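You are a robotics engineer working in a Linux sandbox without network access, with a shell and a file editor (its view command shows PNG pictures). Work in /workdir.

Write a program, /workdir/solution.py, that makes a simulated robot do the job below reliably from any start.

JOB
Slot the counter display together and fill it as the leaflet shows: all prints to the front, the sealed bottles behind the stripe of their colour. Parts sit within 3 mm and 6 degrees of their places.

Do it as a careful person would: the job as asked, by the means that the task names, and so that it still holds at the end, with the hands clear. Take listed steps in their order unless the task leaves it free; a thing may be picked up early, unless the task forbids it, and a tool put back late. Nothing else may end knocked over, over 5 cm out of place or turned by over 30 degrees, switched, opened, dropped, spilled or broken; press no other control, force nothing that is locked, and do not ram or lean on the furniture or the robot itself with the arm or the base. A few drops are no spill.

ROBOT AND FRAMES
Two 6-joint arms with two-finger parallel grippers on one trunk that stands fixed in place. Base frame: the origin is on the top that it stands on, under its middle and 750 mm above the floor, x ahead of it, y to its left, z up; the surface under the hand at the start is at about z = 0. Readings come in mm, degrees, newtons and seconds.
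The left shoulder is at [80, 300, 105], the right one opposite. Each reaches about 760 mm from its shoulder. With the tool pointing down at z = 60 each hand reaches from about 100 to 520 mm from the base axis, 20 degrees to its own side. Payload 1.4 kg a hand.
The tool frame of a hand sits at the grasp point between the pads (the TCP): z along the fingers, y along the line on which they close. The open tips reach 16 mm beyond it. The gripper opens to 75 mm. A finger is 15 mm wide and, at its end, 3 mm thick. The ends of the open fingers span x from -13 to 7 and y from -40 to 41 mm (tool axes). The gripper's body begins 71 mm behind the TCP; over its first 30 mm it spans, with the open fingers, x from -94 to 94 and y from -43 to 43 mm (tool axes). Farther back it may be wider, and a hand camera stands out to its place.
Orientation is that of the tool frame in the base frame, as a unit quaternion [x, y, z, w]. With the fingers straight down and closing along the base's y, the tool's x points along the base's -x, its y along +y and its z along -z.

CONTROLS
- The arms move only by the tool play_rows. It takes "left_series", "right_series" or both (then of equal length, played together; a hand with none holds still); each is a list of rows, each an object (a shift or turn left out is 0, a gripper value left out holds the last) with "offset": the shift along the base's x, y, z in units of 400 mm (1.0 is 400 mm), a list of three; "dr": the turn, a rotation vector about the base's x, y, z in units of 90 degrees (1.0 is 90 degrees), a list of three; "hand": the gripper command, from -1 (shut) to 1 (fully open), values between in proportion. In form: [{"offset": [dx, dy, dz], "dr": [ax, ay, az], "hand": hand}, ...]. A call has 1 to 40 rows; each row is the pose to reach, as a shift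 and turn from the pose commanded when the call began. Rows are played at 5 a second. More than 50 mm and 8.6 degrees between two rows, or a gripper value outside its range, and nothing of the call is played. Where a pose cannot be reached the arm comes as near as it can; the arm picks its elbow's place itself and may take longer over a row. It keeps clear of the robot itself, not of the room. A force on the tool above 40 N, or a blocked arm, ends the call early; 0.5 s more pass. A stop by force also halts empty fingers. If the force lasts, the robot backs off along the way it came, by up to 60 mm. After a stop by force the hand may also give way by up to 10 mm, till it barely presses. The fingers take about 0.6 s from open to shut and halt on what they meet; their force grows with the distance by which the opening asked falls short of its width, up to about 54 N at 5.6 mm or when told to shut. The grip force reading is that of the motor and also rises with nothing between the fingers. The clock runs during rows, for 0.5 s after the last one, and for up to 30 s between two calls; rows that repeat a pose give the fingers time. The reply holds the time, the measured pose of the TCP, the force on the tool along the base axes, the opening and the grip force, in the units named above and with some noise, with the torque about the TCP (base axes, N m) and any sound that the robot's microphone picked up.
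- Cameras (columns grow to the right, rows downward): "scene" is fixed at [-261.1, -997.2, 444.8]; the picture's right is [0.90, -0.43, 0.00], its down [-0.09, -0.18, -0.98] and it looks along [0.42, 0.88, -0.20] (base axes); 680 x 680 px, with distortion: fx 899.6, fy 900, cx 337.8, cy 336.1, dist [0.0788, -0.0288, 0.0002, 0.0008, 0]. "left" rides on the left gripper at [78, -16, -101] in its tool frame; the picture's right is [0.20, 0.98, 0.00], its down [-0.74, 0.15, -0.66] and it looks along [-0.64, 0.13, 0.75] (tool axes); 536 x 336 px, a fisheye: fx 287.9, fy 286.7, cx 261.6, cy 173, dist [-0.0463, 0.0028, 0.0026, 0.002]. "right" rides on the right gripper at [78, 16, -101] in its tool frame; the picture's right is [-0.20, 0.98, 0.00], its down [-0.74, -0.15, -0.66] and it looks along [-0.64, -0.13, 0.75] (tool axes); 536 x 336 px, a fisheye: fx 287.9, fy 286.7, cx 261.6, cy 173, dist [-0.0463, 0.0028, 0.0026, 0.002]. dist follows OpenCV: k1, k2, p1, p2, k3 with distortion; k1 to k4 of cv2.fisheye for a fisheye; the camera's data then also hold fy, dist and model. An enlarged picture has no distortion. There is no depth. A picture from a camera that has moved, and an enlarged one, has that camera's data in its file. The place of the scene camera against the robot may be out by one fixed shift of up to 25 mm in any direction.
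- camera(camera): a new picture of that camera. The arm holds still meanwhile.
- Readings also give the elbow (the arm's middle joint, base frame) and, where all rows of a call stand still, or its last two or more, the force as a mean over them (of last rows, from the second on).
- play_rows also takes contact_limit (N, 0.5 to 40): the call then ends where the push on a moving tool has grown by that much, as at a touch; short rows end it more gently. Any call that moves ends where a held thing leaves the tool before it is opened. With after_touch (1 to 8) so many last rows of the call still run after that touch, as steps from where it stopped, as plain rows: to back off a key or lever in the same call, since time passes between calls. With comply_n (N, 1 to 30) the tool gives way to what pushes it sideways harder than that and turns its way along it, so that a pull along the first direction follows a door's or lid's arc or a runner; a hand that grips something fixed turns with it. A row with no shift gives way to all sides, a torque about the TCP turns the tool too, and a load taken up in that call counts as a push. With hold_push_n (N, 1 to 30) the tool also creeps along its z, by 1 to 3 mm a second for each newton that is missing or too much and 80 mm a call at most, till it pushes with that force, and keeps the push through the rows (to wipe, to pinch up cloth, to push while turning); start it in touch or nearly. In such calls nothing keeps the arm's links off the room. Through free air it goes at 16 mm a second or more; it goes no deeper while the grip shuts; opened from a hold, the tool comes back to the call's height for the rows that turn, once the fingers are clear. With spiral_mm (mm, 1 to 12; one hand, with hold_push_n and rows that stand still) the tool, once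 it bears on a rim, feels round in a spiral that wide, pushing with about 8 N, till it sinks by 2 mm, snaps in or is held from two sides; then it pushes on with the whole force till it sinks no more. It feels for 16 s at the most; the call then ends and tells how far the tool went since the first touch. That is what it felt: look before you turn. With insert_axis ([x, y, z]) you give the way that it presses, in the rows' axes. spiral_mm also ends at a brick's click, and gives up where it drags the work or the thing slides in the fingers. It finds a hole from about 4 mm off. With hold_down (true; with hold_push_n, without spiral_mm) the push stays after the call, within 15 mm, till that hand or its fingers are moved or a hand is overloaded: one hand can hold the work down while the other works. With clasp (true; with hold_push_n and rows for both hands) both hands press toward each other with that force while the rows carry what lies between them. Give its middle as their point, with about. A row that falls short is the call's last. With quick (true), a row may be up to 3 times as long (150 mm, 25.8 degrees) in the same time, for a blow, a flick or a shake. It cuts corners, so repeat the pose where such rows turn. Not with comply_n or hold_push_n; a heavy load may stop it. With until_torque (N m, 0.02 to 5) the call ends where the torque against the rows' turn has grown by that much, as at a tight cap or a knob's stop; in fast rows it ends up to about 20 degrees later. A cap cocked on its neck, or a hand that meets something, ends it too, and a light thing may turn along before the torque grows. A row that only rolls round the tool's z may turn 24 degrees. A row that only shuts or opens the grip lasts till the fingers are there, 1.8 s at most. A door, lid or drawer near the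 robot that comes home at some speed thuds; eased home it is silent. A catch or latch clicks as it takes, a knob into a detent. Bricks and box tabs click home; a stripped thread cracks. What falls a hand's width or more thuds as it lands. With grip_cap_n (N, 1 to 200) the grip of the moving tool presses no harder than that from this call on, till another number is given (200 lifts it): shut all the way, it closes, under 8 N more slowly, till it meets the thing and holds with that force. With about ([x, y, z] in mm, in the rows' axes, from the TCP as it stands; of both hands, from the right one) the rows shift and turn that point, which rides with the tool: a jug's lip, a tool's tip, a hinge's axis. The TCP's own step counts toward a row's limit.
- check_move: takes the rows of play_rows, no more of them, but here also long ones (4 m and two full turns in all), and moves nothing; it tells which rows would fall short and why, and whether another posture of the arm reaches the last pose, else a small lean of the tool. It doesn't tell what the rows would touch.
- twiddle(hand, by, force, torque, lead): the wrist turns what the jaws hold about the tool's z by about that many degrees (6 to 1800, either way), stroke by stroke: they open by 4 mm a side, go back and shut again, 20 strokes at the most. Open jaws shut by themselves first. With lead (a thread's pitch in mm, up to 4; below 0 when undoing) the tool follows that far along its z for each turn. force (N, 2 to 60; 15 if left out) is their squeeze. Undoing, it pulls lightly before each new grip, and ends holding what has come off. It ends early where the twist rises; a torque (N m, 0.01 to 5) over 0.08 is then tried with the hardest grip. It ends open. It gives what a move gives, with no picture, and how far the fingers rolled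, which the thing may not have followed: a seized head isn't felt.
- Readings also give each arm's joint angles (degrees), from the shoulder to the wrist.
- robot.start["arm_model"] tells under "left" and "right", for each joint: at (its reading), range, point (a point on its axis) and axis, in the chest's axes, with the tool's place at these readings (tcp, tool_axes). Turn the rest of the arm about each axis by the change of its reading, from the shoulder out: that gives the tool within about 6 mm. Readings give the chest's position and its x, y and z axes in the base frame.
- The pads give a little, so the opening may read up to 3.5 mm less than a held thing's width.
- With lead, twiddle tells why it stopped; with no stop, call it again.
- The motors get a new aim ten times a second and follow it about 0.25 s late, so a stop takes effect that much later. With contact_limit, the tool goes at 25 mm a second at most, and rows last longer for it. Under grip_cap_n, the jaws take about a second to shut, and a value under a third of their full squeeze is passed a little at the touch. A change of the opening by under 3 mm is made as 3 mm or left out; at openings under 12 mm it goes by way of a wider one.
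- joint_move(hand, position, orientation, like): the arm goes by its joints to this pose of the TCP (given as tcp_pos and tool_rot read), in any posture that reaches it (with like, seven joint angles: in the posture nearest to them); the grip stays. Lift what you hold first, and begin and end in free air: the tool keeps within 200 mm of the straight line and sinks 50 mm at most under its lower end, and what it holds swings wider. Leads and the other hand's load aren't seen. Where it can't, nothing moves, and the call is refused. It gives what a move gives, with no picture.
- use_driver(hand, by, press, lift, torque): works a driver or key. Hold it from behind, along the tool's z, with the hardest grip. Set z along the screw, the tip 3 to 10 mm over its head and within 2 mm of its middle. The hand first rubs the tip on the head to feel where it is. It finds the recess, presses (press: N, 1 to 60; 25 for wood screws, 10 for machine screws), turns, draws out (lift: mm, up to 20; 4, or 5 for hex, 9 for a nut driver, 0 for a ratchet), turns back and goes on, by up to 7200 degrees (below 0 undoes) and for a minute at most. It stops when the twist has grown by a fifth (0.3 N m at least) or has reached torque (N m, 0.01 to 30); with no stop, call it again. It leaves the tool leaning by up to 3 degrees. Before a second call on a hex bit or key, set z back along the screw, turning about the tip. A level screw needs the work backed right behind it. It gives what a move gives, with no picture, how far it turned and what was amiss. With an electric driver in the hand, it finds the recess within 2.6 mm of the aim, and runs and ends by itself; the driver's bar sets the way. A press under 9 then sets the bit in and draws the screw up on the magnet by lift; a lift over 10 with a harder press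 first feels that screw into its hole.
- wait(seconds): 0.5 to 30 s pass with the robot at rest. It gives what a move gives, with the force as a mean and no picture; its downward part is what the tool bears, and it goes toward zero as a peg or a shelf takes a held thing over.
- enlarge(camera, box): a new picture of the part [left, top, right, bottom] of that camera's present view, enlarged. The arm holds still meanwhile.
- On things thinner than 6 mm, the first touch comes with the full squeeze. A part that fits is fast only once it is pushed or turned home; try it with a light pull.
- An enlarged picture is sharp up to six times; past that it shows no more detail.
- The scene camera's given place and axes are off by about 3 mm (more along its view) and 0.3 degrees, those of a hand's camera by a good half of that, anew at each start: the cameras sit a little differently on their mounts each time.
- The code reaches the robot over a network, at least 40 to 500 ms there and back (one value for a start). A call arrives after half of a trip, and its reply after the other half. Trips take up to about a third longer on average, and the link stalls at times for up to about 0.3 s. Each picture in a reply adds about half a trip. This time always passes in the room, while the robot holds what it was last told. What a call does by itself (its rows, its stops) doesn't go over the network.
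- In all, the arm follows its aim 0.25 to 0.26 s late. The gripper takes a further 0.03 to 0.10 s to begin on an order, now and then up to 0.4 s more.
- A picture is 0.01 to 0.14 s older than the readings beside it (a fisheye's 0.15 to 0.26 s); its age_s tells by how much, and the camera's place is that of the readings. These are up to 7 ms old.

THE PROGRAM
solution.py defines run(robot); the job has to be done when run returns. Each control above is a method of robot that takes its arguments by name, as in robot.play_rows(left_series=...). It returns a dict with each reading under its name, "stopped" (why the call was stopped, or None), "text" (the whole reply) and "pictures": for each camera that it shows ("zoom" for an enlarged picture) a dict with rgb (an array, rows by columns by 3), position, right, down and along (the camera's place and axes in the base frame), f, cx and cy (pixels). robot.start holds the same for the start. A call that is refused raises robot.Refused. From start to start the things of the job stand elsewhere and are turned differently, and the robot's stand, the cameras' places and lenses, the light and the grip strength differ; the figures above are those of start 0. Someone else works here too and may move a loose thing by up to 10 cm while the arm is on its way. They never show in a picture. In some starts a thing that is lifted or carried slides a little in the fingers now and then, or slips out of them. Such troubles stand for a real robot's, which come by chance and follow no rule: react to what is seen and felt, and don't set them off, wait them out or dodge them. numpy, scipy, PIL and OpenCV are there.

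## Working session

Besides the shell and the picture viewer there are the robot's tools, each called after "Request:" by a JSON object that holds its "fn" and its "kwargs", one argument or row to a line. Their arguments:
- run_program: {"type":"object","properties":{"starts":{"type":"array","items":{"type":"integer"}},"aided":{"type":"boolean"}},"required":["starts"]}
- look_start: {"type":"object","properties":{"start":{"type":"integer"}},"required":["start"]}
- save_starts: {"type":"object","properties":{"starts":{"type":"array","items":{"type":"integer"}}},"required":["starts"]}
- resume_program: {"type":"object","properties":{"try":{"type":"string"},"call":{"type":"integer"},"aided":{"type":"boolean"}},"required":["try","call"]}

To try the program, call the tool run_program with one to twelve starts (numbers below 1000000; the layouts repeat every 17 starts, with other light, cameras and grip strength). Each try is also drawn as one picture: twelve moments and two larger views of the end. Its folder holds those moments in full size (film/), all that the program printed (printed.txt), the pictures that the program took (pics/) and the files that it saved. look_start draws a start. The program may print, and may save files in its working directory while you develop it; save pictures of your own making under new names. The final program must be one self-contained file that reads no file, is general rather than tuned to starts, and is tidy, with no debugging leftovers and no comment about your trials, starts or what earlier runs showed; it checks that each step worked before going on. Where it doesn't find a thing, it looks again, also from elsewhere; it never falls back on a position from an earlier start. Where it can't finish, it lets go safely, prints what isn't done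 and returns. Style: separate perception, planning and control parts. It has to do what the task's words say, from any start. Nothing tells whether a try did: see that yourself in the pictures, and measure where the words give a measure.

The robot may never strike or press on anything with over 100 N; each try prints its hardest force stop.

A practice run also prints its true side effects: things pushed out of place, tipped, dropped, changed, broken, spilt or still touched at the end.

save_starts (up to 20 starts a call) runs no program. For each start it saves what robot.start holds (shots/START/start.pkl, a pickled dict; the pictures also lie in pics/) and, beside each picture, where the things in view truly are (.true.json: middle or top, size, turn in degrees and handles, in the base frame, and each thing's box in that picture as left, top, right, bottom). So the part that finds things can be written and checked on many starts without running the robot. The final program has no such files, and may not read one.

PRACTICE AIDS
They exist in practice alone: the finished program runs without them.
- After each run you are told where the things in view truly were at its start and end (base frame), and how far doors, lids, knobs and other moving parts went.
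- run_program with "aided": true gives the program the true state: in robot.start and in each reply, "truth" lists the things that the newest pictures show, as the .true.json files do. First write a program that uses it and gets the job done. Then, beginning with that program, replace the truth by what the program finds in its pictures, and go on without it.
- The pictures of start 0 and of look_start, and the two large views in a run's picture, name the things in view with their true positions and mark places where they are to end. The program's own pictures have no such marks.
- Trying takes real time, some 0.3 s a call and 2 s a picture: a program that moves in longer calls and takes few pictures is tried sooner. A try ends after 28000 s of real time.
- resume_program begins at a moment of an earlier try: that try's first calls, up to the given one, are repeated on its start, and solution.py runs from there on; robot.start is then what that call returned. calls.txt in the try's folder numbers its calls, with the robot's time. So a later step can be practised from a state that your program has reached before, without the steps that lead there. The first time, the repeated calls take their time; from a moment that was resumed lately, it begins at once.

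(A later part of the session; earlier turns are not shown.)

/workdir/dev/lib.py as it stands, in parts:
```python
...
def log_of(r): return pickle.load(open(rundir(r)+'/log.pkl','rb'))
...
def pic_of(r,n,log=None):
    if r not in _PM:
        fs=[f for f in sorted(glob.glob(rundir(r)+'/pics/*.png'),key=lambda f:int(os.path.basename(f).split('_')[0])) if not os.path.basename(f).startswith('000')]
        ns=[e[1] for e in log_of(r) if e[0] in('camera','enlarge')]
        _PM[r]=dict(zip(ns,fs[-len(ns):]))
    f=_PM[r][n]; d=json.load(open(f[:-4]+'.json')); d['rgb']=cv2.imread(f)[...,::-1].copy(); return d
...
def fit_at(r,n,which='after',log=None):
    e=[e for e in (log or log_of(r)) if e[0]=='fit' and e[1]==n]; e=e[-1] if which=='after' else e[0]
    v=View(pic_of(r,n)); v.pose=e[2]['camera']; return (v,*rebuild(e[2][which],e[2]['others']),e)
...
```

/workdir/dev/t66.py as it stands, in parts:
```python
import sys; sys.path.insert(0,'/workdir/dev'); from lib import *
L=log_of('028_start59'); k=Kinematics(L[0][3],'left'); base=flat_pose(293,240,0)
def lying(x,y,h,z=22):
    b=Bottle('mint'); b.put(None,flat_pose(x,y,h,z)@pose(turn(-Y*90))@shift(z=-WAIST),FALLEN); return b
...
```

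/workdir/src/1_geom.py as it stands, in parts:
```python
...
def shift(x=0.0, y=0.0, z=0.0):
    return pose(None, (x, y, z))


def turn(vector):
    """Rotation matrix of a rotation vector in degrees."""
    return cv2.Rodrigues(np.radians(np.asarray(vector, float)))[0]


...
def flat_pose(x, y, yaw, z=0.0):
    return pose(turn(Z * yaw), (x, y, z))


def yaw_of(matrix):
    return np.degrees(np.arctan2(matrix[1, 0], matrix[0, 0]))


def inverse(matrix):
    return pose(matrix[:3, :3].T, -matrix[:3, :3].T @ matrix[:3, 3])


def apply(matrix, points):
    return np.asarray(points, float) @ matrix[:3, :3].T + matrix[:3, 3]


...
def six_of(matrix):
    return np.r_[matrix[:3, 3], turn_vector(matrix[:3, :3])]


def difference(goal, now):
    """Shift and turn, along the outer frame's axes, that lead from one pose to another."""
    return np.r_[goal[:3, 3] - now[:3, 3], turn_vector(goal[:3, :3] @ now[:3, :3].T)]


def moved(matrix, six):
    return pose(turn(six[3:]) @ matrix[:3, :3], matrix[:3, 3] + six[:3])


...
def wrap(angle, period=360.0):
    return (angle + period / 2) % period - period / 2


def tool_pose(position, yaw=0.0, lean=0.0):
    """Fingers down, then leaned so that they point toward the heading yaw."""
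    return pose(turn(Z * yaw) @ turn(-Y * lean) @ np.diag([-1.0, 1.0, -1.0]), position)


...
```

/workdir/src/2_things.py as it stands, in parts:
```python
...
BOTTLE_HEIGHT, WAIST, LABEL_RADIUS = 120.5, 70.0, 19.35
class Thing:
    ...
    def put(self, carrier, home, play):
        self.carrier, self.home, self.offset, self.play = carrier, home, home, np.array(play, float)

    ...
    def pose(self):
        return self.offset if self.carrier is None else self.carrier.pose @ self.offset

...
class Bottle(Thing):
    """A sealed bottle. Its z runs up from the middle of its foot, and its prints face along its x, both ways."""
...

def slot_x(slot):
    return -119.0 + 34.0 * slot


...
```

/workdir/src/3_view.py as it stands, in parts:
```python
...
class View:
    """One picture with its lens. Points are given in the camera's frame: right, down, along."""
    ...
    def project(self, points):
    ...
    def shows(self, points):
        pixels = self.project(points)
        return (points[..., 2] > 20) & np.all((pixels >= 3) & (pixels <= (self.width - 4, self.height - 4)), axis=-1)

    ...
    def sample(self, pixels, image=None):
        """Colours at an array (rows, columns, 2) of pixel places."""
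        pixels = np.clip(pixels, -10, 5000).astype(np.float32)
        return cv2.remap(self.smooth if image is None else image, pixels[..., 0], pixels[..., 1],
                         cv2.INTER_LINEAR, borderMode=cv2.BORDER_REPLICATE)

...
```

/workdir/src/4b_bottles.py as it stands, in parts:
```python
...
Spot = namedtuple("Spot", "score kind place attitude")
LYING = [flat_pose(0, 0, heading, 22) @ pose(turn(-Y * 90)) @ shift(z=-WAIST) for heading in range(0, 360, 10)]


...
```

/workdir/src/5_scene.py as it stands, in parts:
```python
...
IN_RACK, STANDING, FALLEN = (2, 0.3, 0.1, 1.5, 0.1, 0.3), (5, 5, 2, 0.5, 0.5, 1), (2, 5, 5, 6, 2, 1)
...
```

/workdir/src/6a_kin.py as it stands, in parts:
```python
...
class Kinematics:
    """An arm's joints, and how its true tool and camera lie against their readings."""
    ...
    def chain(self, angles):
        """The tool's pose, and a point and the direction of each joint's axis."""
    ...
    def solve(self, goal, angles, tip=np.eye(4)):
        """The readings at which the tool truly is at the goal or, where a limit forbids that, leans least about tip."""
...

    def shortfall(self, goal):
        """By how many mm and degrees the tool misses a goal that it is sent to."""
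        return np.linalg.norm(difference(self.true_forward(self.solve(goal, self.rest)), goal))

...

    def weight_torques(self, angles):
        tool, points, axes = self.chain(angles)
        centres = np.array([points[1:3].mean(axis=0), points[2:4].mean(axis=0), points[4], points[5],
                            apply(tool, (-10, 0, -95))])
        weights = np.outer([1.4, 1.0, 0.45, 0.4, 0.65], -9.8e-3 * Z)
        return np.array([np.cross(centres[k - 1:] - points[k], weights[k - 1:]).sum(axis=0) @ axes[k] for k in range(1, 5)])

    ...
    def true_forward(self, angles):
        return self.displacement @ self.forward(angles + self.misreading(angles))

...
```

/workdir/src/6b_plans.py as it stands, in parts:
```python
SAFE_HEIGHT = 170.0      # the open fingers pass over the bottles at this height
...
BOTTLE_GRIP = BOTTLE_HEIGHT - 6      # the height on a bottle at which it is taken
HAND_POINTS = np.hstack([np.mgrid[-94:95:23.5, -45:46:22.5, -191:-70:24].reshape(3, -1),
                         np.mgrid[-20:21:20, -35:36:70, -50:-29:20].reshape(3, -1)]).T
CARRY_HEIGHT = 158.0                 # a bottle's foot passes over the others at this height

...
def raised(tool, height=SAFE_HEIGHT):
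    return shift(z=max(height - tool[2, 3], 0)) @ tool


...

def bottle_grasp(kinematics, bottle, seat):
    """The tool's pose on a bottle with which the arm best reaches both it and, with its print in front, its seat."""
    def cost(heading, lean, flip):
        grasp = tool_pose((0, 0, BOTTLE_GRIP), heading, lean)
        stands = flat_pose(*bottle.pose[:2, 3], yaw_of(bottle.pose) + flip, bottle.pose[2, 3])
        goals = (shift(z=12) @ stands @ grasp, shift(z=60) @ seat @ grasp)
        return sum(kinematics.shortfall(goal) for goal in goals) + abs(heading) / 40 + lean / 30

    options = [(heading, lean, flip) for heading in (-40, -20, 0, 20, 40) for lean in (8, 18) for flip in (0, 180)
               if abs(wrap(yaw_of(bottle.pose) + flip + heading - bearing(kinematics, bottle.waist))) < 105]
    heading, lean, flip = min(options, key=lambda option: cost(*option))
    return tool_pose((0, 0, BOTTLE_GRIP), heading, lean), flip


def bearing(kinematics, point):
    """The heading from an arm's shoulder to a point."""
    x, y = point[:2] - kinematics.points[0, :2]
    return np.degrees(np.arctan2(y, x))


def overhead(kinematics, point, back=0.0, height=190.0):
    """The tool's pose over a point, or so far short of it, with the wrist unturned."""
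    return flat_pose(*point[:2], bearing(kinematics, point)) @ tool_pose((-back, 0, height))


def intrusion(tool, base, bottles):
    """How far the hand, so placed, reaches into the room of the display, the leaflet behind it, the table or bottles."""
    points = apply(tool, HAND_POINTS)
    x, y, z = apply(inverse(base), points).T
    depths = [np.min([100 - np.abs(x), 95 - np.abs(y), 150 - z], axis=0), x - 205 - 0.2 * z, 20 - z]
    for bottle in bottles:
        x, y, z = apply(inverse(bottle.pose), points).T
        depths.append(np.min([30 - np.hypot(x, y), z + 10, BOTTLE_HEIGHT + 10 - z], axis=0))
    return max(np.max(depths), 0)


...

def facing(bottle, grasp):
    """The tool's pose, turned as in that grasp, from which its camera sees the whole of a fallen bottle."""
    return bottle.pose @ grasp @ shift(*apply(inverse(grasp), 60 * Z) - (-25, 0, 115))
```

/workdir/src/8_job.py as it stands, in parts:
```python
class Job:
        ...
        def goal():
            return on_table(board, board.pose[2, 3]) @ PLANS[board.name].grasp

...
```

```bash
cd /workdir && python3 - <<'E'
import re
def sub(f,a,b,cnt=1):
    s=open(f).read(); assert s.count(a)>=1,(f,a); open(f,'w').write(s.replace(a,b) if cnt==0 else s.replace(a,b,cnt))
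def cut(f,a,b,new):
    s=open(f).read(); i=s.index(a); j=s.index(b,i) if b else len(s); open(f,'w').write(s[:i]+new+s[j:])

# --- kinematics
cut('src/6a_kin.py','    def shortfall(self, goal):','    def weight_torques','''    def reach(self, goal):
        """By how many mm and degrees the tool misses a goal that it is sent to, and where the wrist then is."""
        angles = self.solve(goal, self.rest)
        return np.linalg.norm(difference(self.true_forward(angles), goal)), self.chain(angles)[1][4]

''')
# --- lying attitudes
sub('src/4b_bottles.py','''LYING = [flat_pose(0, 0, heading, 22) @ pose(turn(-Y * 90)) @ shift(z=-WAIST) for heading in range(0, 360, 10)]
''','''LYING = [lying(heading) for heading in range(0, 360, 10)]
''')
sub('src/2_things.py','''def slot_x(slot):''','''def lying(heading):
    """The pose, from the place under its waist, of a bottle that lies with its top toward a heading."""
    return flat_pose(0, 0, heading + 180, 22) @ pose(turn(-Y * 90)) @ shift(z=-WAIST)


def slot_x(slot):''')
# --- plans
cut('src/6b_plans.py','def bottle_grasp(','def bearing(','''def bottle_grasp(kinematics, bottle, base):
    """The tool's pose on a bottle with which the arm best reaches both it and, with its print in front, its seat."""
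    def cost(heading, lean, flip):
        grasp = tool_pose((0, 0, BOTTLE_GRIP), heading, lean)
        stands = flat_pose(*bottle.pose[:2, 3], yaw_of(bottle.pose) + flip, bottle.pose[2, 3])
        goals = (shift(z=12) @ stands @ grasp, shift(z=60) @ base @ bottle.seat @ grasp)
        return sum(hindrance(kinematics, goal, base) for goal in goals) + abs(heading) / 40 + lean / 30

    options = [(heading, lean, flip) for heading in (-40, -20, 0, 20, 40) for lean in (8, 18) for flip in (0, 180)
               if abs(wrap(yaw_of(bottle.pose) + flip + heading - bearing(kinematics, bottle.waist))) < 105]
    heading, lean, flip = min(options, key=lambda option: cost(*option))
    return tool_pose((0, 0, BOTTLE_GRIP), heading, lean), flip


''')
cut('src/6b_plans.py','def intrusion(','def facing(','''def clearance(points, bottles):
    """How far the points keep from the axes of the bottles."""
    axes = [apply(bottle.pose, AXIS_POINTS) for bottle in bottles]
    return min((np.linalg.norm(points[:, None] - axis, axis=2).min() for axis in axes), default=np.inf)


def hindrance(kinematics, tool, base, bottles=()):
    """How far the arm misses a pose, and how far it reaches into the room of something else.

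    The room is that of the display, the leaflet behind it, the wall to its left, the table and the bottles.
    """
    miss, wrist = kinematics.reach(tool)
    points = apply(tool, HAND_POINTS)
    x, y, z = apply(inverse(base), np.vstack([points, wrist + 35 * Y])).T
    depths = [np.min([100 - np.abs(x), 95 - np.abs(y), 150 - z], axis=0), x - 215 - 0.3 * z, y - 350, 20 - z]
    return miss + max(np.max(depths), 30 - clearance(points, bottles), 0)


def righting(kinematics, bottle, base, others, places):
    """The two moves that stand a fallen bottle up, each with the tool's pose on it, its width there, and its goal.

    It is first laid across the arm's reach, amid the places, so that the hand can get at its cover from the end.
    """
    def cost(grasp, *stands):
        tools = [stand @ grasp @ shift(z=back) for stand in stands for back in (0, -35)]
        return max(hindrance(kinematics, tool, base, others) for tool in tools)

    def laid_and_stood(place, across):
        heading = bearing(kinematics, place)
        return shift(*place) @ lying(heading + across), shift(*place) @ flat_pose(0, 0, heading + 180)

    def awkwardness(stands):
        crowding = max(50 - clearance(apply(stands[0], AXIS_POINTS), others), 0)
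        return cost(BY_COVER, *stands) + crowding + np.linalg.norm(stands[1][:3, 3] - middle) / 20

    middle = np.median(places, axis=0)
    laid, stood = min((laid_and_stood(middle + share * (place - middle), across) for place in places
                       for share in (0.2, 0.7) for across in (-60, -80, 80)), key=awkwardness)
    costs = [cost(grasp, bottle.pose, laid) + 0.02 * k for k, grasp in enumerate(BY_BODY)]
    if max(min(costs), awkwardness((laid, stood))) > 20:
        return []
    return [(BY_BODY[np.argmin(costs)], 2 * LABEL_RADIUS, laid), (BY_COVER, Bottle.thickness, stood)]


''')
sub('src/6b_plans.py','''CARRY_HEIGHT = 158.0 ''','''AXIS_POINTS = np.linspace(0 * Z, BOTTLE_HEIGHT * Z, 9)
BY_COVER = tool_pose((0, 0, 107), 180, 55)     # the ways to take a fallen bottle, the handiest first
BY_BODY = [flat_pose(0, 0, roll) @ tool_pose((0, 0, along), 180, lean) @ flat_pose(0, 0, flip)
           for roll in (0, 14, -14) for lean in (90, 75, 105) for along in (40, 20, 54) for flip in (0, 180)]
CARRY_HEIGHT = 158.0 ''')
E
cat > dev/t67.py <<'E'
import sys,time; sys.path.insert(0,'/workdir/dev'); from lib import *
L=log_of('028_start59'); k=Kinematics(L[0][3],'left'); base=flat_pose(293,240,0)
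rng=np.random.default_rng(int(sys.argv[1]) if len(sys.argv)>1 else 0)
def mk(x,y,h):
    b=Bottle('mint'); b.put(None,shift(x,y)@lying(h),FALLEN); return b
def path(start,goals,step=20):
    q=k.solve(start,k.rest); last=start; w=0; miss=0; jump=0
    for g in goals:
        six=difference(g,last); n=int(np.ceil(max(np.linalg.norm(six[:3])/step,np.linalg.norm(six[3:])/6.5,.01)))
        for i in range(1,n+1):
            t=moved(last,six*i/n); q2=k.solve(t,q); jump=max(jump,np.abs(q2-q).max()); q=q2
            w=max(w,k.chain(q)[1][4][1]); miss=max(miss,np.linalg.norm(difference(t,k.true_forward(q))[:3]))
        last=g
    return w,miss,jump,np.linalg.norm(difference(last,k.true_forward(q)))
cases=[(418,366,160),(428,484,0),(348,439,-68),(305,377,-105),(338,499,180)]+[(rng.uniform(190,470),rng.uniform(370,550),rng.uniform(-180,180)) for _ in range(25)]
for x,y,h in cases:
    cx,cy=rng.uniform(295,370),rng.uniform(430,468)
    places=[np.array([cx+a,cy+b,3.]) for a in (-66,0,66) for b in (-33,33)]
    if rng.random()<.6: places[rng.integers(6)]=np.array([430.,330,0])
    b=mk(x,y,h); t0=time.time(); plan=righting(k,b,base,[],places); s='%3d %3d %4d  %.1fs '%(x,y,h,time.time()-t0)
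    if not plan: print(s,'NONE'); continue
    tool=overhead(k,b.waist,70,SAFE_HEIGHT)
    for grasp,width,place in plan:
        f=facing(b,grasp); over=shift(z=15)@place@grasp
        a=path(tool,[raised(f),f,b.pose@grasp@shift(z=-35),b.pose@grasp])
        c=path(b.pose@grasp,[raised(b.pose@grasp,150),overhead(k,place[:3,3]),raised(over,190),over,place@grasp])
        s+=' | g%s w %.0f %.0f miss %.0f %.0f jump %.0f %.0f end %.1f %.1f'%([i for i,g in enumerate(BY_BODY) if g is grasp],a[0],c[0],a[1],c[1],a[2],c[2],a[3],c[3])
        b.put(None,place,FALLEN); tool=overhead(k,b.waist,40)
    print(s,'at',place[:2,3].round()-(round(cx),round(cy)),'h %.0f'%wrap(np.degrees(np.arctan2(plan[0][2][1,2],plan[0][2][0,2]))))
E
OMP_NUM_THREADS=1 python3 dev/t67.py
```

```text
418 366  160  2.4s  | g[25] w 459 573 miss 0 0 jump 7 7 end 0.0 0.0 | g[] w 482 510 miss 0 0 jump 4 8 end 0.0 0.0 at [ 0. 23.] h -46
428 484    0  2.0s  | g[4] w 501 566 miss 0 0 jump 5 5 end 0.0 0.0 | g[] w 476 504 miss 0 0 jump 4 8 end 0.0 0.0 at [-46.  24.] h -47
348 439  -68  2.3s  | g[4] w 447 567 miss 0 0 jump 7 5 end 0.0 0.0 | g[] w 477 505 miss 0 0 jump 4 8 end 0.0 0.0 at [ 0. 23.] h -48
305 377 -105  1.9s  | g[21] w 505 591 miss 0 0 jump 5 7 end 0.0 0.0 | g[] w 486 514 miss 0 0 jump 4 8 end 0.0 0.0 at [ 0. 23.] h -46
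338 499  180  1.9s  | g[1] w 520 546 miss 0 0 jump 6 7 end 0.0 0.0 | g[] w 463 490 miss 0 0 jump 4 7 end 0.0 0.0 at [-46.  23.] h -29
368 418 -165  2.6s  | g[11] w 436 583 miss 0 0 jump 5 7 end 0.0 0.0 | g[] w 495 523 miss 0 0 jump 4 8 end 0.0 0.0 at [-37.  23.] h -45
194 516  148  1.8s  | g[47] w 526 574 miss 0 0 jump 8 8 end 0.0 0.0 | g[] w 485 514 miss 0 0 jump 4 8 end 0.0 0.0 at [-47.  14.] h -46
359 501   15  2.1s  | g[22] w 492 581 miss 0 0 jump 5 6 end 0.0 0.0 | g[] w 493 521 miss 0 0 jump 4 8 end 0.0 0.0 at [-46.  23.] h -44
451 516 -179  2.6s  | g[11] w 536 545 miss 0 0 jump 6 9 end 0.0 1.9 | g[] w 471 500 miss 0 0 jump 4 7 end 0.0 0.0 at [-46.  23.] h -24
430 376   82  2.0s  | g[27] w 405 554 miss 0 0 jump 7 8 end 0.0 0.0 | g[] w 457 484 miss 0 0 jump 4 8 end 0.0 0.0 at [-36.  13.] h -50
239 525   14  2.5s  | g[2] w 558 555 miss 0 0 jump 6 8 end 0.0 0.0 | g[] w 460 487 miss 0 0 jump 4 7 end 0.0 0.0 at [-46.  23.] h -29
273 446 -169  2.2s  | g[1] w 478 542 miss 0 0 jump 6 7 end 0.0 0.0 | g[] w 461 490 miss 0 0 jump 4 7 end 0.0 0.0 at [-46.  23.] h -27
224 490   52  2.5s  | g[18] w 503 578 miss 0 0 jump 7 6 end 0.0 0.0 | g[] w 489 519 miss 0 0 jump 4 8 end 0.0 0.0 at [10. 23.] h -44
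362 439  178  2.1s  | g[1] w 454 544 miss 0 0 jump 6 7 end 0.0 0.0 | g[] w 461 488 miss 0 0 jump 4 7 end 0.0 0.0 at [-47.  23.] h -29
464 493   54  2.6s  | g[2] w 512 536 miss 0 0 jump 6 5 end 0.0 0.0 | g[] w 466 498 miss 0 0 jump 4 6 end 0.0 0.0 at [-46.  13.] h -21
382 440 -131  2.5s  | g[1] w 514 541 miss 0 0 jump 6 7 end 0.0 0.0 | g[] w 460 489 miss 0 0 jump 4 7 end 0.0 0.0 at [-46.  13.] h -26
392 464  -68  3.1s  | g[4] w 473 553 miss 0 0 jump 7 6 end 0.0 0.0 | g[] w 462 488 miss 0 0 jump 4 8 end 0.0 0.0 at [ 0. 23.] h -52
326 530  156  3.0s  | g[42] w 573 604 miss 0 0 jump 7 7 end 0.0 0.0 | g[] w 478 505 miss 0 0 jump 4 8 end 0.0 0.0 at [ 0. 23.] h -48
290 472  -64  3.2s  | g[6] w 477 548 miss 0 0 jump 6 6 end 0.0 0.0 | g[] w 456 482 miss 0 0 jump 4 8 end 0.0 0.0 at [10. 13.] h -52
356 430  -39  3.2s  | g[4] w 440 573 miss 0 0 jump 6 5 end 0.0 0.0 | g[] w 483 513 miss 0 0 jump 4 8 end 0.0 0.0 at [-46.  23.] h -45
439 410   44  3.2s  | g[46] w 524 568 miss 0 0 jump 5 5 end 0.0 0.0 | g[] w 478 506 miss 0 0 jump 4 8 end 0.0 0.0 at [10. 23.] h -47
213 519  103  2.4s  | g[2] w 562 551 miss 0 0 jump 6 6 end 0.0 0.0 | g[] w 459 488 miss 0 0 jump 4 7 end 0.0 0.0 at [-13.   7.] h -27
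257 527 -158  2.9s  | g[43] w 527 531 miss 0 0 jump 4 6 end 0.0 0.0 | g[] w 448 477 miss 0 0 jump 4 7 end 0.0 0.0 at [-13. -20.] h -28
284 397  -17  2.5s  | g[2] w 415 533 miss 0 0 jump 6 5 end 0.0 0.0 | g[] w 458 485 miss 0 0 jump 4 7 end 0.0 0.0 at [-36.  23.] h -30
412 411 -161  2.8s  | g[5] w 443 559 miss 0 0 jump 5 7 end 0.0 0.0 | g[] w 466 493 miss 0 0 jump 4 8 end 0.0 0.0 at [ 0. 24.] h -50
303 405 -147  2.7s  | g[3] w 474 550 miss 0 0 jump 4 7 end 0.0 0.0 | g[] w 463 490 miss 0 0 jump 4 7 end 0.0 0.0 at [-46.  23.] h -29
352 423   61  2.0s  | g[46] w 550 546 miss 0 0 jump 4 5 end 0.0 0.0 | g[] w 478 510 miss 0 0 jump 4 6 end 0.0 0.0 at [-36.  24.] h -20
245 539  -48  1.9s  NONE
219 483  153  1.8s  | g[0] w 524 555 miss 0 0 jump 7 7 end 0.0 0.0 | g[] w 473 504 miss 0 0 jump 4 7 end 0.0 0.0 at [-46.  23.] h -22
313 541    0  2.3s  | g[18] w 543 558 miss 0 0 jump 5 6 end 0.0 0.0 | g[] w 467 495 miss 0 0 jump 4 8 end 0.0 0.0 at [-36.  14.] h -48
```

```bash
cd /workdir && cat > dev/t68.py <<'E'
import sys; sys.path.insert(0,'/workdir/dev'); from lib import *
r='028_start56'; L=log_of(r); ims=[]
k=None
for n in (452,494):
    v,T,O,e=fit_at(r,n); print(n,six_of(v.pose))
fits={e[1]:e for e in L if e[0]=='fit'}
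# top-down rectified view from whole pictures, using the calibration implied by a nearby fit
ref=fits[452]; vr=View(pic_of(r,452)); corr=ref[2]['camera']@inverse(vr.read_pose)
for n in (446,448,450):
    v=View(pic_of(r,n)); v.pose=corr@v.read_pose
    g=np.mgrid[520:160:-1,640:300:-1,4:5][...,0].transpose(1,2,0).astype(float)
    im=v.sample(v.project(apply(inverse(v.pose),g)),v.rgb); im=np.clip(255*(im[...,::-1]/255)**.7,0,255).astype(np.uint8).copy()
    for x in range(200,520,50): cv2.line(im,(0,520-x),(340,520-x),(0,255,255),1); cv2.putText(im,str(x),(0,520-x),0,.35,(255,255,255))
    for y in range(350,640,50): cv2.line(im,(640-y,0),(640-y,360),(0,255,255),1); cv2.putText(im,str(y),(640-y,10),0,.35,(255,255,255))
    ims.append(im)
cv2.imwrite('v/a.png',np.hstack(ims))
E
python3 dev/t68.py
```

```text
452 [228.94 401.17 268.59  55.91 144.81  55.63]
494 [301.65 405.61 257.82  62.37 136.08  55.42]
```

View /workdir/v/a.png

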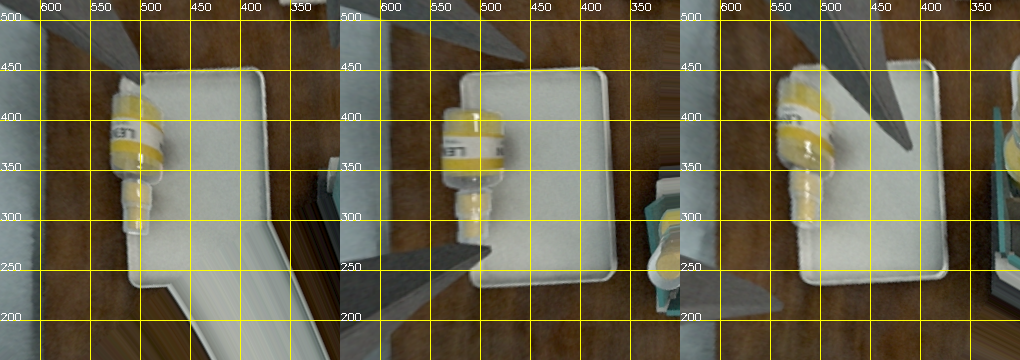

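```bash
cd /workdir && python3 - <<'E'
def sub(f,a,b,cnt=1):
    s=open(f).read(); assert s.count(a)>=1,(f,a); open(f,'w').write(s.replace(a,b) if cnt==0 else s.replace(a,b,cnt))
def cut(f,a,b,new):
    s=open(f).read(); i=s.index(a); j=s.index(b,i) if b else len(s); open(f,'w').write(s[:i]+new+s[j:])
cut('src/6b_plans.py','def righting(','def facing(','''def amid(places):
    """The middle of the places that lie close together."""
    distances = np.linalg.norm(places - np.mean(places, axis=0), axis=1)
    return np.mean(np.array(places)[distances <= max(100, distances.min())], axis=0)


def righting(kinematics, bottle, base, others, middle):
    """The two moves that stand a fallen bottle up, each with the tool's pose on it, its width there, and its goal.

    It is first laid across the arm near the middle of the tray, so that the hand can get at its cover from the end.
    """
    def cost(grasp, *goals):
        tools = [goal @ grasp @ shift(z=back) for goal in goals for back in (0, -35)]
        return max(hindrance(kinematics, tool, base, others) for tool in tools)

    def laid_and_stood(aside, across):
        place = shift(*middle + aside * X)
        heading = bearing(kinematics, place[:3, 3])
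        return place @ lying(heading + across) @ shift(z=15), place @ flat_pose(0, 0, heading + 180)

    def awkwardness(laid, stood):
        return cost(BY_COVER, laid, stood) + max(50 - clearance(apply(laid, AXIS_POINTS), others), 0)

    options = [laid_and_stood(aside, across) for aside in (0, 25, -25, 50, -50) for across in (-60, -70, -50, 60)]
    laid, stood = handiest(options, lambda option: awkwardness(*option))
    grasp = handiest(BY_BODY, lambda grasp: cost(grasp, bottle.pose, laid))
    if max(cost(grasp, bottle.pose, laid), awkwardness(laid, stood)) > 20:
        return []
    return [(grasp, 2 * LABEL_RADIUS, laid), (BY_COVER, Bottle.thickness, stood)]


def handiest(options, cost):
    """The cheapest of the options; of those that cost about the same, the first."""
    return options[np.argmin([cost(option) + 0.1 * k for k, option in enumerate(options)])]


''')
sub('dev/t67.py',"righting(k,b,base,[],places)","righting(k,b,base,[],amid(places))")
sub('dev/t67.py',"w=max(w,k.chain(q)[1][4][1]);","wy=k.chain(q)[1][4][1]; (wy>560 and len(sys.argv)>2) and print('     ',len(goals),[g is u for u in goals].index(True),i,n,q.round(),t[:3,3].round(),wy.round()); w=max(w,wy);")
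E
OMP_NUM_THREADS=1 python3 dev/t67.py 0 v | head -60
```

```text
418 366  160  1.6s  | g[5] w 365 536 miss 0 0 jump 6 7 end 0.0 0.0 | g[] w 449 488 miss 0 0 jump 4 7 end 0.0 0.0 at [-25.   0.] h -38
428 484    0  1.8s  | g[0] w 501 525 miss 0 0 jump 5 5 end 0.0 0.0 | g[] w 440 479 miss 0 0 jump 4 7 end 0.0 0.0 at [-50.   0.] h -40
348 439  -68  1.5s  | g[0] w 447 528 miss 0 0 jump 7 6 end 0.0 0.0 | g[] w 444 483 miss 0 0 jump 4 7 end 0.0 0.0 at [-25.   0.] h -39
      5 2 5 16 [-51.   6.  84.  86.  83.  24.] [262. 487. 190.] 562.0
      5 2 6 16 [-52.   6.  84.  86.  81.  29.] [263. 486. 190.] 566.0
      5 2 7 16 [-53.   6.  85.  86.  80.  34.] [264. 486. 190.] 569.0
      5 2 8 16 [-54.   5.  86.  86.  79.  39.] [265. 485. 190.] 571.0
      5 2 9 16 [-55.   4.  88.  85.  78.  44.] [266. 484. 190.] 570.0
      5 2 10 16 [-56.   2.  90.  83.  77.  49.] [267. 483. 190.] 567.0
      5 2 11 16 [-57.   0.  92.  82.  76.  54.] [268. 483. 190.] 564.0
305 377 -105  1.9s  | g[33] w 555 571 miss 0 0 jump 4 6 end 0.0 0.0 | g[] w 454 493 miss 0 0 jump 4 7 end 0.0 0.0 at [-25.   0.] h -37
338 499  180  1.7s  | g[1] w 520 518 miss 0 0 jump 6 7 end 0.0 0.0 | g[] w 429 464 miss 0 0 jump 4 7 end 0.0 0.0 at [-50.   0.] h -32
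368 418 -165  1.9s  NONE
194 516  148  1.6s  | g[1] w 532 545 miss 0 0 jump 7 7 end 0.0 0.0 | g[] w 455 495 miss 0 0 jump 4 7 end 0.0 0.0 at [-64.  -6.] h -37
359 501   15  2.0s  | g[0] w 527 541 miss 0 0 jump 6 5 end 0.0 0.0 | g[] w 458 497 miss 0 0 jump 4 8 end 0.0 0.0 at [-50.   0.] h -38
451 516 -179  2.3s  | g[11] w 536 535 miss 0 0 jump 6 8 end 0.0 4.2 | g[] w 435 471 miss 0 0 jump 4 7 end 0.0 0.0 at [-25.   0.] h -31
430 376   82  1.8s  | g[18] w 392 504 miss 0 0 jump 6 7 end 0.0 0.0 | g[] w 428 463 miss 0 0 jump 4 7 end 0.0 0.0 at [-50.  -6.] h -32
239 525   14  2.1s  | g[2] w 558 555 miss 0 0 jump 6 6 end 0.0 0.0 | g[] w 426 461 miss 0 0 jump 4 7 end 0.0 0.0 at [-50.   0.] h -33
273 446 -169  1.8s  | g[3] w 481 510 miss 0 0 jump 6 7 end 0.0 0.0 | g[] w 430 464 miss 0 0 jump 4 7 end 1.3 0.0 at [-50.   0.] h -20
224 490   52  1.7s  | g[0] w 532 540 miss 0 0 jump 4 6 end 0.0 0.0 | g[] w 456 496 miss 0 0 jump 4 7 end 0.0 0.0 at [-8.  0.] h -35
362 439  178  1.8s  | g[1] w 454 514 miss 0 0 jump 6 7 end 0.0 0.0 | g[] w 427 462 miss 0 0 jump 4 7 end 0.0 0.0 at [-50.   0.] h -33
464 493   54  1.7s  | g[2] w 512 505 miss 0 0 jump 6 5 end 0.0 0.0 | g[] w 441 477 miss 0 0 jump 4 6 end 0.0 0.0 at [-63.  -7.] h -12
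382 440 -131  1.7s  | g[3] w 529 529 miss 0 0 jump 6 7 end 0.0 0.0 | g[] w 434 469 miss 0 0 jump 4 6 end 0.0 0.0 at [-63.  -7.] h -18
392 464  -68  1.6s  | g[4] w 473 516 miss 0 0 jump 7 6 end 0.0 0.0 | g[] w 443 479 miss 0 0 jump 4 7 end 0.0 0.0 at [-64.   6.] h -29
326 530  156  1.6s  | g[3] w 542 542 miss 0 0 jump 6 6 end 0.0 0.0 | g[] w 445 483 miss 0 0 jump 4 7 end 0.0 0.0 at [-25.   0.] h -39
290 472  -64  1.6s  | g[6] w 477 506 miss 0 0 jump 6 6 end 0.0 0.0 | g[] w 430 466 miss 0 0 jump 4 7 end 0.0 0.0 at [-37.  -7.] h -31
356 430  -39  1.6s  | g[0] w 440 532 miss 0 0 jump 6 5 end 0.0 0.0 | g[] w 448 488 miss 0 0 jump 4 7 end 0.0 0.0 at [-50.   0.] h -38
439 410   44  1.6s  | g[46] w 524 527 miss 0 0 jump 5 5 end 0.0 0.0 | g[] w 443 481 miss 0 0 jump 4 8 end 0.0 0.0 at [8. 0.] h -41
      4 0 8 8 [-56.   1.  93.  86.  90.  47.] [222. 486. 170.] 561.0
      4 1 1 2 [-56.   1.  97.  82.  90.  47.] [222. 486. 154.] 562.0
      4 1 2 2 [-56.   0. 101.  78.  90.  47.] [222. 486. 137.] 562.0
213 519  103  1.6s  | g[2] w 562 546 miss 0 0 jump 6 6 end 0.0 0.0 | g[] w 447 485 miss 0 0 jump 4 6 end 0.0 0.0 at [-50.   0.] h -23
257 527 -158  1.9s  | g[43] w 527 535 miss 0 0 jump 4 7 end 0.0 0.0 | g[] w 460 499 miss 0 0 jump 4 6 end 0.0 0.0 at [-63.  -6.] h -19
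284 397  -17  1.6s  | g[2] w 415 512 miss 0 0 jump 6 6 end 0.0 0.0 | g[] w 426 463 miss 0 0 jump 4 8 end 0.0 0.0 at [-12.   7.] h -44
412 411 -161  1.8s  | g[5] w 443 519 miss 0 0 jump 5 7 end 0.0 0.0 | g[] w 438 474 miss 0 0 jump 4 7 end 0.0 0.0 at [-50.   0.] h -29
303 405 -147  1.7s  | g[3] w 474 521 miss 0 0 jump 4 7 end 0.0 0.0 | g[] w 429 465 miss 0 0 jump 4 7 end 0.0 0.0 at [-50.   0.] h -32
352 423   61  2.2s  | g[46] w 550 524 miss 0 0 jump 4 5 end 0.0 0.0 | g[] w 444 481 miss 0 0 jump 4 7 end 0.0 0.0 at [-17.   0.] h -27
245 539  -48  2.7s  NONE
219 483  153  2.7s  | g[0] w 524 542 miss 0 0 jump 7 6 end 0.0 0.0 | g[] w 438 474 miss 0 0 jump 4 7 end 0.0 0.0 at [-25.   0.] h -29
313 541    0  1.7s  | g[18] w 543 525 miss 0 0 jump 5 6 end 0.0 0.0 | g[] w 439 475 miss 0 0 jump 4 7 end 0.0 0.0 at [-50.  -6.] h -30
```

```bash
cd /workdir && python3 - <<'E'
import sys; sys.path.insert(0,'dev'); from lib import *
d=json.load(open('start0/pics/000_scene.json')); d['rgb']=np.zeros((680,680,3),np.uint8); v=View(d)
for px in ((404,388),(475,238),(424,410)):
    ray=v.pose[:3,:3]@np.r_[(np.array(px)-v.centre)/v.focal,1]; print(px,[(v.pose[:3,3]+ray*(z-v.pose[2,3])/ray[2]).round() for z in (0,150,200,230)])
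r='028_start56'; L=log_of(r); ims=[]
fits={e[1]:e for e in L if e[0]=='fit'}
ref=fits[452]; vr=View(pic_of(r,452)); corr=ref[2]['camera']@inverse(vr.read_pose)
for n in (446,498,508,510):
    try: v=View(pic_of(r,n))
    except Exception as e: print(n,e); continue
    v.pose=corr@v.read_pose
    g=np.mgrid[700:300:-1,640:100:-1,0:1][...,0].transpose(1,2,0).astype(float)
    P=apply(inverse(v.pose),g); im=v.sample(v.project(P),v.rgb)*v.shows(P)[...,None]; im=np.clip(255*(im[...,::-1]/255)**.7,0,255).astype(np.uint8).copy()
    for x in range(300,700,50): cv2.line(im,(0,700-x),(540,700-x),(0,255,255),1); cv2.putText(im,str(x),(0,700-x),0,.35,(255,255,255))
    for y in range(100,640,50): cv2.line(im,(640-y,0),(640-y,400),(0,255,255),1); cv2.putText(im,str(y),(640-y,10),0,.35,(255,255,255))
    ims.append(im)
cv2.imwrite('v/a.png',np.hstack(ims[:1]+ims[-1:]))
E
```

```text
(404, 388) [array([569., 442.,   0.]), array([289., -44., 150.]), array([ 196., -205.,  200.]), array([ 140., -302.,  230.])]
(475, 238) [array([2367., 2856.,    0.]), array([1481., 1556.,  150.]), array([1185., 1123.,  200.]), array([1008.,  863.,  230.])]
(424, 410) [array([527., 298.,   0.]), array([ 261., -139.,  150.]), array([ 173., -284.,  200.]), array([ 120., -372.,  230.])]
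```

View /workdir/v/a.png

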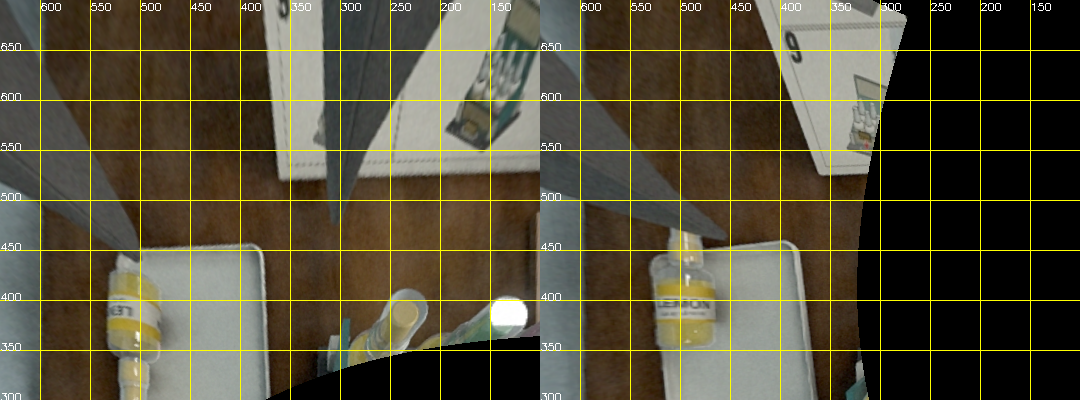

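```bash
cd /workdir && cat > dev/ed.py <<'E'
def sub(f,a,b,cnt=1):
    f='/workdir/'+f; s=open(f).read(); assert s.count(a)>=1,(f,a); open(f,'w').write(s.replace(a,b) if cnt==0 else s.replace(a,b,cnt))
def cut(f,a,b,new):
    f='/workdir/'+f; s=open(f).read(); i=s.index(a); j=s.index(b,i) if b else len(s); open(f,'w').write(s[:i]+new+s[j:])
E
python3 - <<'E'
import sys; sys.path.insert(0,'dev'); from ed import *
P='src/6b_plans.py'
cut(P,'HAND_POINTS =','AXIS_POINTS','''HAND_POINTS = np.hstack([np.mgrid[-20:21:20, -35:36:70, -50:-29:20].reshape(3, -1),         # fingers, body, wrist
                         np.mgrid[-94:95:23.5, -45:46:22.5, -101:-70:30].reshape(3, -1),
                         np.mgrid[-40:81:30, -40:41:40, -191:-130:30].reshape(3, -1)]).T
''')
cut(P,'    depths = [np.min([100','    return miss + max','''    display, leaflet = np.min([75 - np.abs(x), 88 - np.abs(y), 150 - z], axis=0), np.minimum(x - 220 - 0.3 * z, 135 - y)
''')
sub(P,'max(np.max(depths), 30 -','max(np.max([display, leaflet, y - 350, 20 - z]), 30 -')
cut(P,'BY_BODY =','CARRY_HEIGHT','''BY_BODY = [(flat_pose(0, 0, roll), tool_pose((0, 0, along), 180, lean) @ flat_pose(0, 0, flip))
           for roll in (0, 14, -14) for lean in (90, 75, 105) for along in (40, 20, 54) for flip in (0, 180)]
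''')
cut(P,'    grasp = handiest(BY_BODY','def handiest','''    roll, grasp = handiest(BY_BODY, lambda option: cost(option[1], bottle.pose @ option[0], laid))
    if max(cost(grasp, bottle.pose @ roll, laid), awkwardness(laid, stood)) > 20:
        return []
    return [(roll @ grasp, 2 * LABEL_RADIUS, laid @ inverse(roll)), (BY_COVER, Bottle.thickness, stood)]


''')
sub('dev/t67.py',"[i for i,g in enumerate(BY_BODY) if g is grasp]","[i for i,g in enumerate(BY_BODY) if np.allclose(g[0]@g[1],grasp)]")
sub('dev/t67.py',"[raised(b.pose@grasp,150),overhead(k,place[:3,3]),raised(over,190),over,place@grasp]","[raised(b.pose@grasp,150),overhead(k,place[:3,3]),raised(over,150),over,place@grasp]")
sub('dev/t67.py',"[raised(f),f,","[raised(f,150),f,")
sub('dev/t67.py',"b.put(None,place,FALLEN);","b.put(None,shift(*apply(place,WAIST*Z)*(1,1,0))@lying(np.degrees(np.arctan2(place[1,2],place[0,2]))),FALLEN);")
E
OMP_NUM_THREADS=1 python3 dev/t67.py 0 v | head -60
```

```text
418 366  160  1.6s  | g[5] w 366 543 miss 0 0 jump 6 7 end 0.0 0.0 | g[] w 452 492 miss 0 0 jump 4 7 end 0.0 0.0 at [-50.   0.] h -35
428 484    0  1.7s  | g[0] w 501 525 miss 0 0 jump 5 5 end 0.0 0.0 | g[] w 441 480 miss 0 0 jump 4 8 end 0.0 0.0 at [-50.   0.] h -40
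348 439  -68  1.7s  | g[0] w 447 530 miss 0 0 jump 7 6 end 0.0 0.0 | g[] w 447 487 miss 0 0 jump 4 7 end 0.0 0.0 at [-50.   0.] h -36
305 377 -105  1.6s  | g[21] w 505 557 miss 0 0 jump 5 7 end 0.0 0.0 | g[] w 457 497 miss 0 0 jump 4 7 end 0.0 0.0 at [-50.   0.] h -34
338 499  180  1.9s  | g[1] w 520 527 miss 0 0 jump 6 7 end 0.0 0.0 | g[] w 426 465 miss 0 0 jump 4 8 end 0.0 0.0 at [-50.   0.] h -42
368 418 -165  1.9s  | g[1] w 451 555 miss 0 0 jump 5 7 end 0.0 0.0 | g[] w 459 497 miss 0 0 jump 4 9 end 0.0 0.0 at [-17.   0.] h -40
194 516  148  1.6s  | g[1] w 532 552 miss 0 0 jump 7 7 end 0.0 0.0 | g[] w 456 495 miss 0 0 jump 4 8 end 0.0 0.0 at [-64.  -6.] h -37
359 501   15  2.0s  | g[0] w 527 541 miss 0 0 jump 6 5 end 0.0 0.0 | g[] w 459 499 miss 0 0 jump 4 9 end 0.0 0.0 at [-50.   0.] h -38
451 516 -179  2.4s  | g[7] w 536 535 miss 0 0 jump 6 8 end 0.0 0.0 | g[] w 432 471 miss 0 0 jump 4 8 end 0.0 0.0 at [-25.   0.] h -41
430 376   82  1.7s  | g[0] w 399 512 miss 0 0 jump 7 7 end 0.0 0.0 | g[] w 425 464 miss 0 0 jump 4 8 end 0.0 0.0 at [-50.  -6.] h -42
239 525   14  2.0s  | g[2] w 558 555 miss 0 0 jump 6 6 end 0.0 0.0 | g[] w 423 461 miss 0 0 jump 4 8 end 0.0 0.0 at [-50.   0.] h -43
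273 446 -169  1.9s  | g[1] w 478 523 miss 0 0 jump 6 7 end 0.0 0.0 | g[] w 422 461 miss 0 0 jump 4 8 end 0.0 0.0 at [-25.   0.] h -43
224 490   52  1.8s  | g[0] w 532 540 miss 0 0 jump 4 6 end 0.0 0.0 | g[] w 457 496 miss 0 0 jump 4 8 end 0.0 0.0 at [-8.  0.] h -35
362 439  178  1.8s  | g[1] w 454 525 miss 0 0 jump 6 7 end 0.0 0.0 | g[] w 424 463 miss 0 0 jump 4 8 end 0.0 0.0 at [-50.   0.] h -43
464 493   54  1.7s  | g[0] w 522 522 miss 0 0 jump 6 5 end 0.0 0.0 | g[] w 438 477 miss 0 0 jump 5 7 end 0.0 0.0 at [-63.  -7.] h -22
382 440 -131  1.7s  | g[1] w 514 525 miss 0 0 jump 6 7 end 0.0 0.0 | g[] w 424 463 miss 0 0 jump 4 8 end 0.0 0.0 at [-13.  -7.] h -43
392 464  -68  1.7s  | g[4] w 473 524 miss 0 0 jump 7 6 end 0.0 0.0 | g[] w 440 479 miss 0 0 jump 4 8 end 0.0 0.0 at [-64.   6.] h -39
326 530  156  1.8s  | g[3] w 542 551 miss 0 0 jump 6 6 end 0.0 0.0 | g[] w 448 487 miss 0 0 jump 4 8 end 0.0 0.0 at [-50.   0.] h -37
290 472  -64  1.6s  | g[6] w 477 511 miss 0 0 jump 6 6 end 0.0 0.0 | g[] w 425 464 miss 0 0 jump 4 8 end 0.0 0.0 at [-12.  -7.] h -43
356 430  -39  1.6s  | g[0] w 440 532 miss 0 0 jump 6 5 end 0.0 0.0 | g[] w 449 488 miss 0 0 jump 4 8 end 0.0 0.0 at [-50.   0.] h -38
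439 410   44  2.2s  | g[4] w 443 529 miss 0 0 jump 6 5 end 0.0 0.0 | g[] w 446 485 miss 0 0 jump 4 8 end 0.0 0.0 at [-17.   0.] h -38
      4 0 8 8 [-56.   1.  98.  81.  90.  47.] [222. 486. 150.] 562.0
      4 1 1 1 [-56.   0. 101.  78.  90.  47.] [222. 486. 137.] 562.0
213 519  103  1.6s  | g[2] w 562 548 miss 0 0 jump 6 6 end 0.0 0.0 | g[] w 442 482 miss 0 0 jump 4 7 end 0.0 0.0 at [-25.   0.] h -37
257 527 -158  2.5s  | g[43] w 527 540 miss 0 0 jump 4 7 end 0.0 0.0 | g[] w 452 492 miss 0 0 jump 4 8 end 0.0 0.0 at [-13.  -6.] h -35
284 397  -17  2.2s  | g[0] w 409 514 miss 0 0 jump 6 5 end 0.0 0.0 | g[] w 429 467 miss 0 0 jump 4 8 end 0.0 0.0 at [-37.   7.] h -42
412 411 -161  2.2s  | g[1] w 447 532 miss 0 0 jump 4 7 end 0.0 0.0 | g[] w 433 471 miss 0 0 jump 4 8 end 0.0 0.0 at [-25.   0.] h -42
303 405 -147  1.7s  | g[1] w 463 527 miss 0 0 jump 4 7 end 0.0 0.0 | g[] w 427 465 miss 0 0 jump 4 8 end 0.0 0.0 at [-50.   0.] h -42
352 423   61  1.7s  | g[10] w 513 525 miss 0 0 jump 5 5 end 0.0 0.0 | g[] w 441 481 miss 0 0 jump 4 7 end 0.0 0.0 at [-17.   0.] h -37
245 539  -48  2.4s  NONE
219 483  153  1.9s  | g[0] w 526 545 miss 0 0 jump 7 6 end 0.0 0.0 | g[] w 433 471 miss 0 0 jump 4 8 end 0.0 0.0 at [0. 0.] h -41
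313 541    0  1.9s  | g[18] w 544 530 miss 0 0 jump 5 6 end 0.0 0.0 | g[] w 436 475 miss 0 0 jump 4 8 end 0.0 0.0 at [-50.  -6.] h -40
```

```bash
cd /workdir && python3 - <<'E'
import sys; sys.path.insert(0,'dev'); from lib import *
L=log_of('028_start59'); k=Kinematics(L[0][3],'left'); base=flat_pose(293,240,0)
for c in ((345,444),(300,430),(365,460),(320,450)):
  for lean in (55,65):
    G=tool_pose((0,0,107),180,lean); s='%s %d '%(c,lean)
    h=bearing(k,np.array(c)); 
    st=shift(*c,3)@flat_pose(0,0,h+180)@G; s+='stood %.0f/%.0f q%s|'%(k.reach(st)[0],hindrance(k,st,base),k.solve(st,k.rest).round())
    for across in (-40,-50,-60,-70,-80,-90,70):
        t=shift(*c,3)@lying(h+across)@shift(z=15)@G
        s+=' %d: %.0f/%.0f,%.0f/%.0f'%(across,k.reach(t)[0],hindrance(k,t,base),k.reach(t@shift(z=-35))[0],hindrance(k,t@shift(z=-35),base))
    print(s)
E
```

```text
(345, 444) 55 stood 0/0 q[-27. -27. 143.   8.  90.   0.]| -40: 12/12,19/19 -50: 8/8,15/15 -60: 4/4,10/15 -70: 0/0,5/5 -80: 0/0,0/0 -90: 0/5,0/5 70: 0/99,5/118
(345, 444) 65 stood 0/0 q[-27. -32. 154.  -7.  90.   0.]| -40: 4/4,10/10 -50: 0/0,7/7 -60: 0/0,3/3 -70: 0/0,0/0 -80: 0/0,0/0 -90: 0/8,0/10 70: 0/78,0/94
(300, 430) 55 stood 0/0 q[-28. -40. 149.  16.  90.   0.]| -40: 6/6,13/13 -50: 2/2,9/9 -60: 0/0,5/5 -70: 0/6,0/7 -80: 0/23,0/21 -90: 0/37,0/36 70: 0/85,0/106
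(300, 430) 65 stood 0/0 q[-28. -48. 159.   5.  90.   0.]| -40: 0/0,4/4 -50: 0/0,1/1 -60: 0/0,0/0 -70: 0/9,0/9 -80: 0/24,0/18 -90: 0/40,0/41 70: 0/65,0/81
(365, 460) 55 stood 0/0 q[-28. -20. 140.   5.  90.   0.]| -40: 16/16,22/25 -50: 12/12,18/28 -60: 7/7,13/19 -70: 1/6,7/18 -80: 0/0,1/1 -90: 0/0,0/0 70: 1/114,7/132
(365, 460) 65 stood 0/0 q[-28. -24. 150. -11.  90.   0.]| -40: 7/7,13/13 -50: 4/4,10/10 -60: 0/0,6/6 -70: 0/0,1/1 -80: 0/0,0/0 -90: 0/0,0/0 70: 0/94,1/109
(320, 450) 55 stood 0/0 q[-30. -32. 146.  11.  90.   0.]| -40: 10/10,16/16 -50: 6/6,13/13 -60: 1/1,8/8 -70: 0/0,3/3 -80: 0/0,0/0 -90: 0/15,0/15 70: 0/105,3/124
(320, 450) 65 stood 0/0 q[-30. -38. 156.  -3.  90.   0.]| -40: 1/1,8/8 -50: 0/0,4/4 -60: 0/0,0/0 -70: 0/0,0/0 -80: 0/2,0/0 -90: 0/18,0/17 70: 0/85,0/100
```

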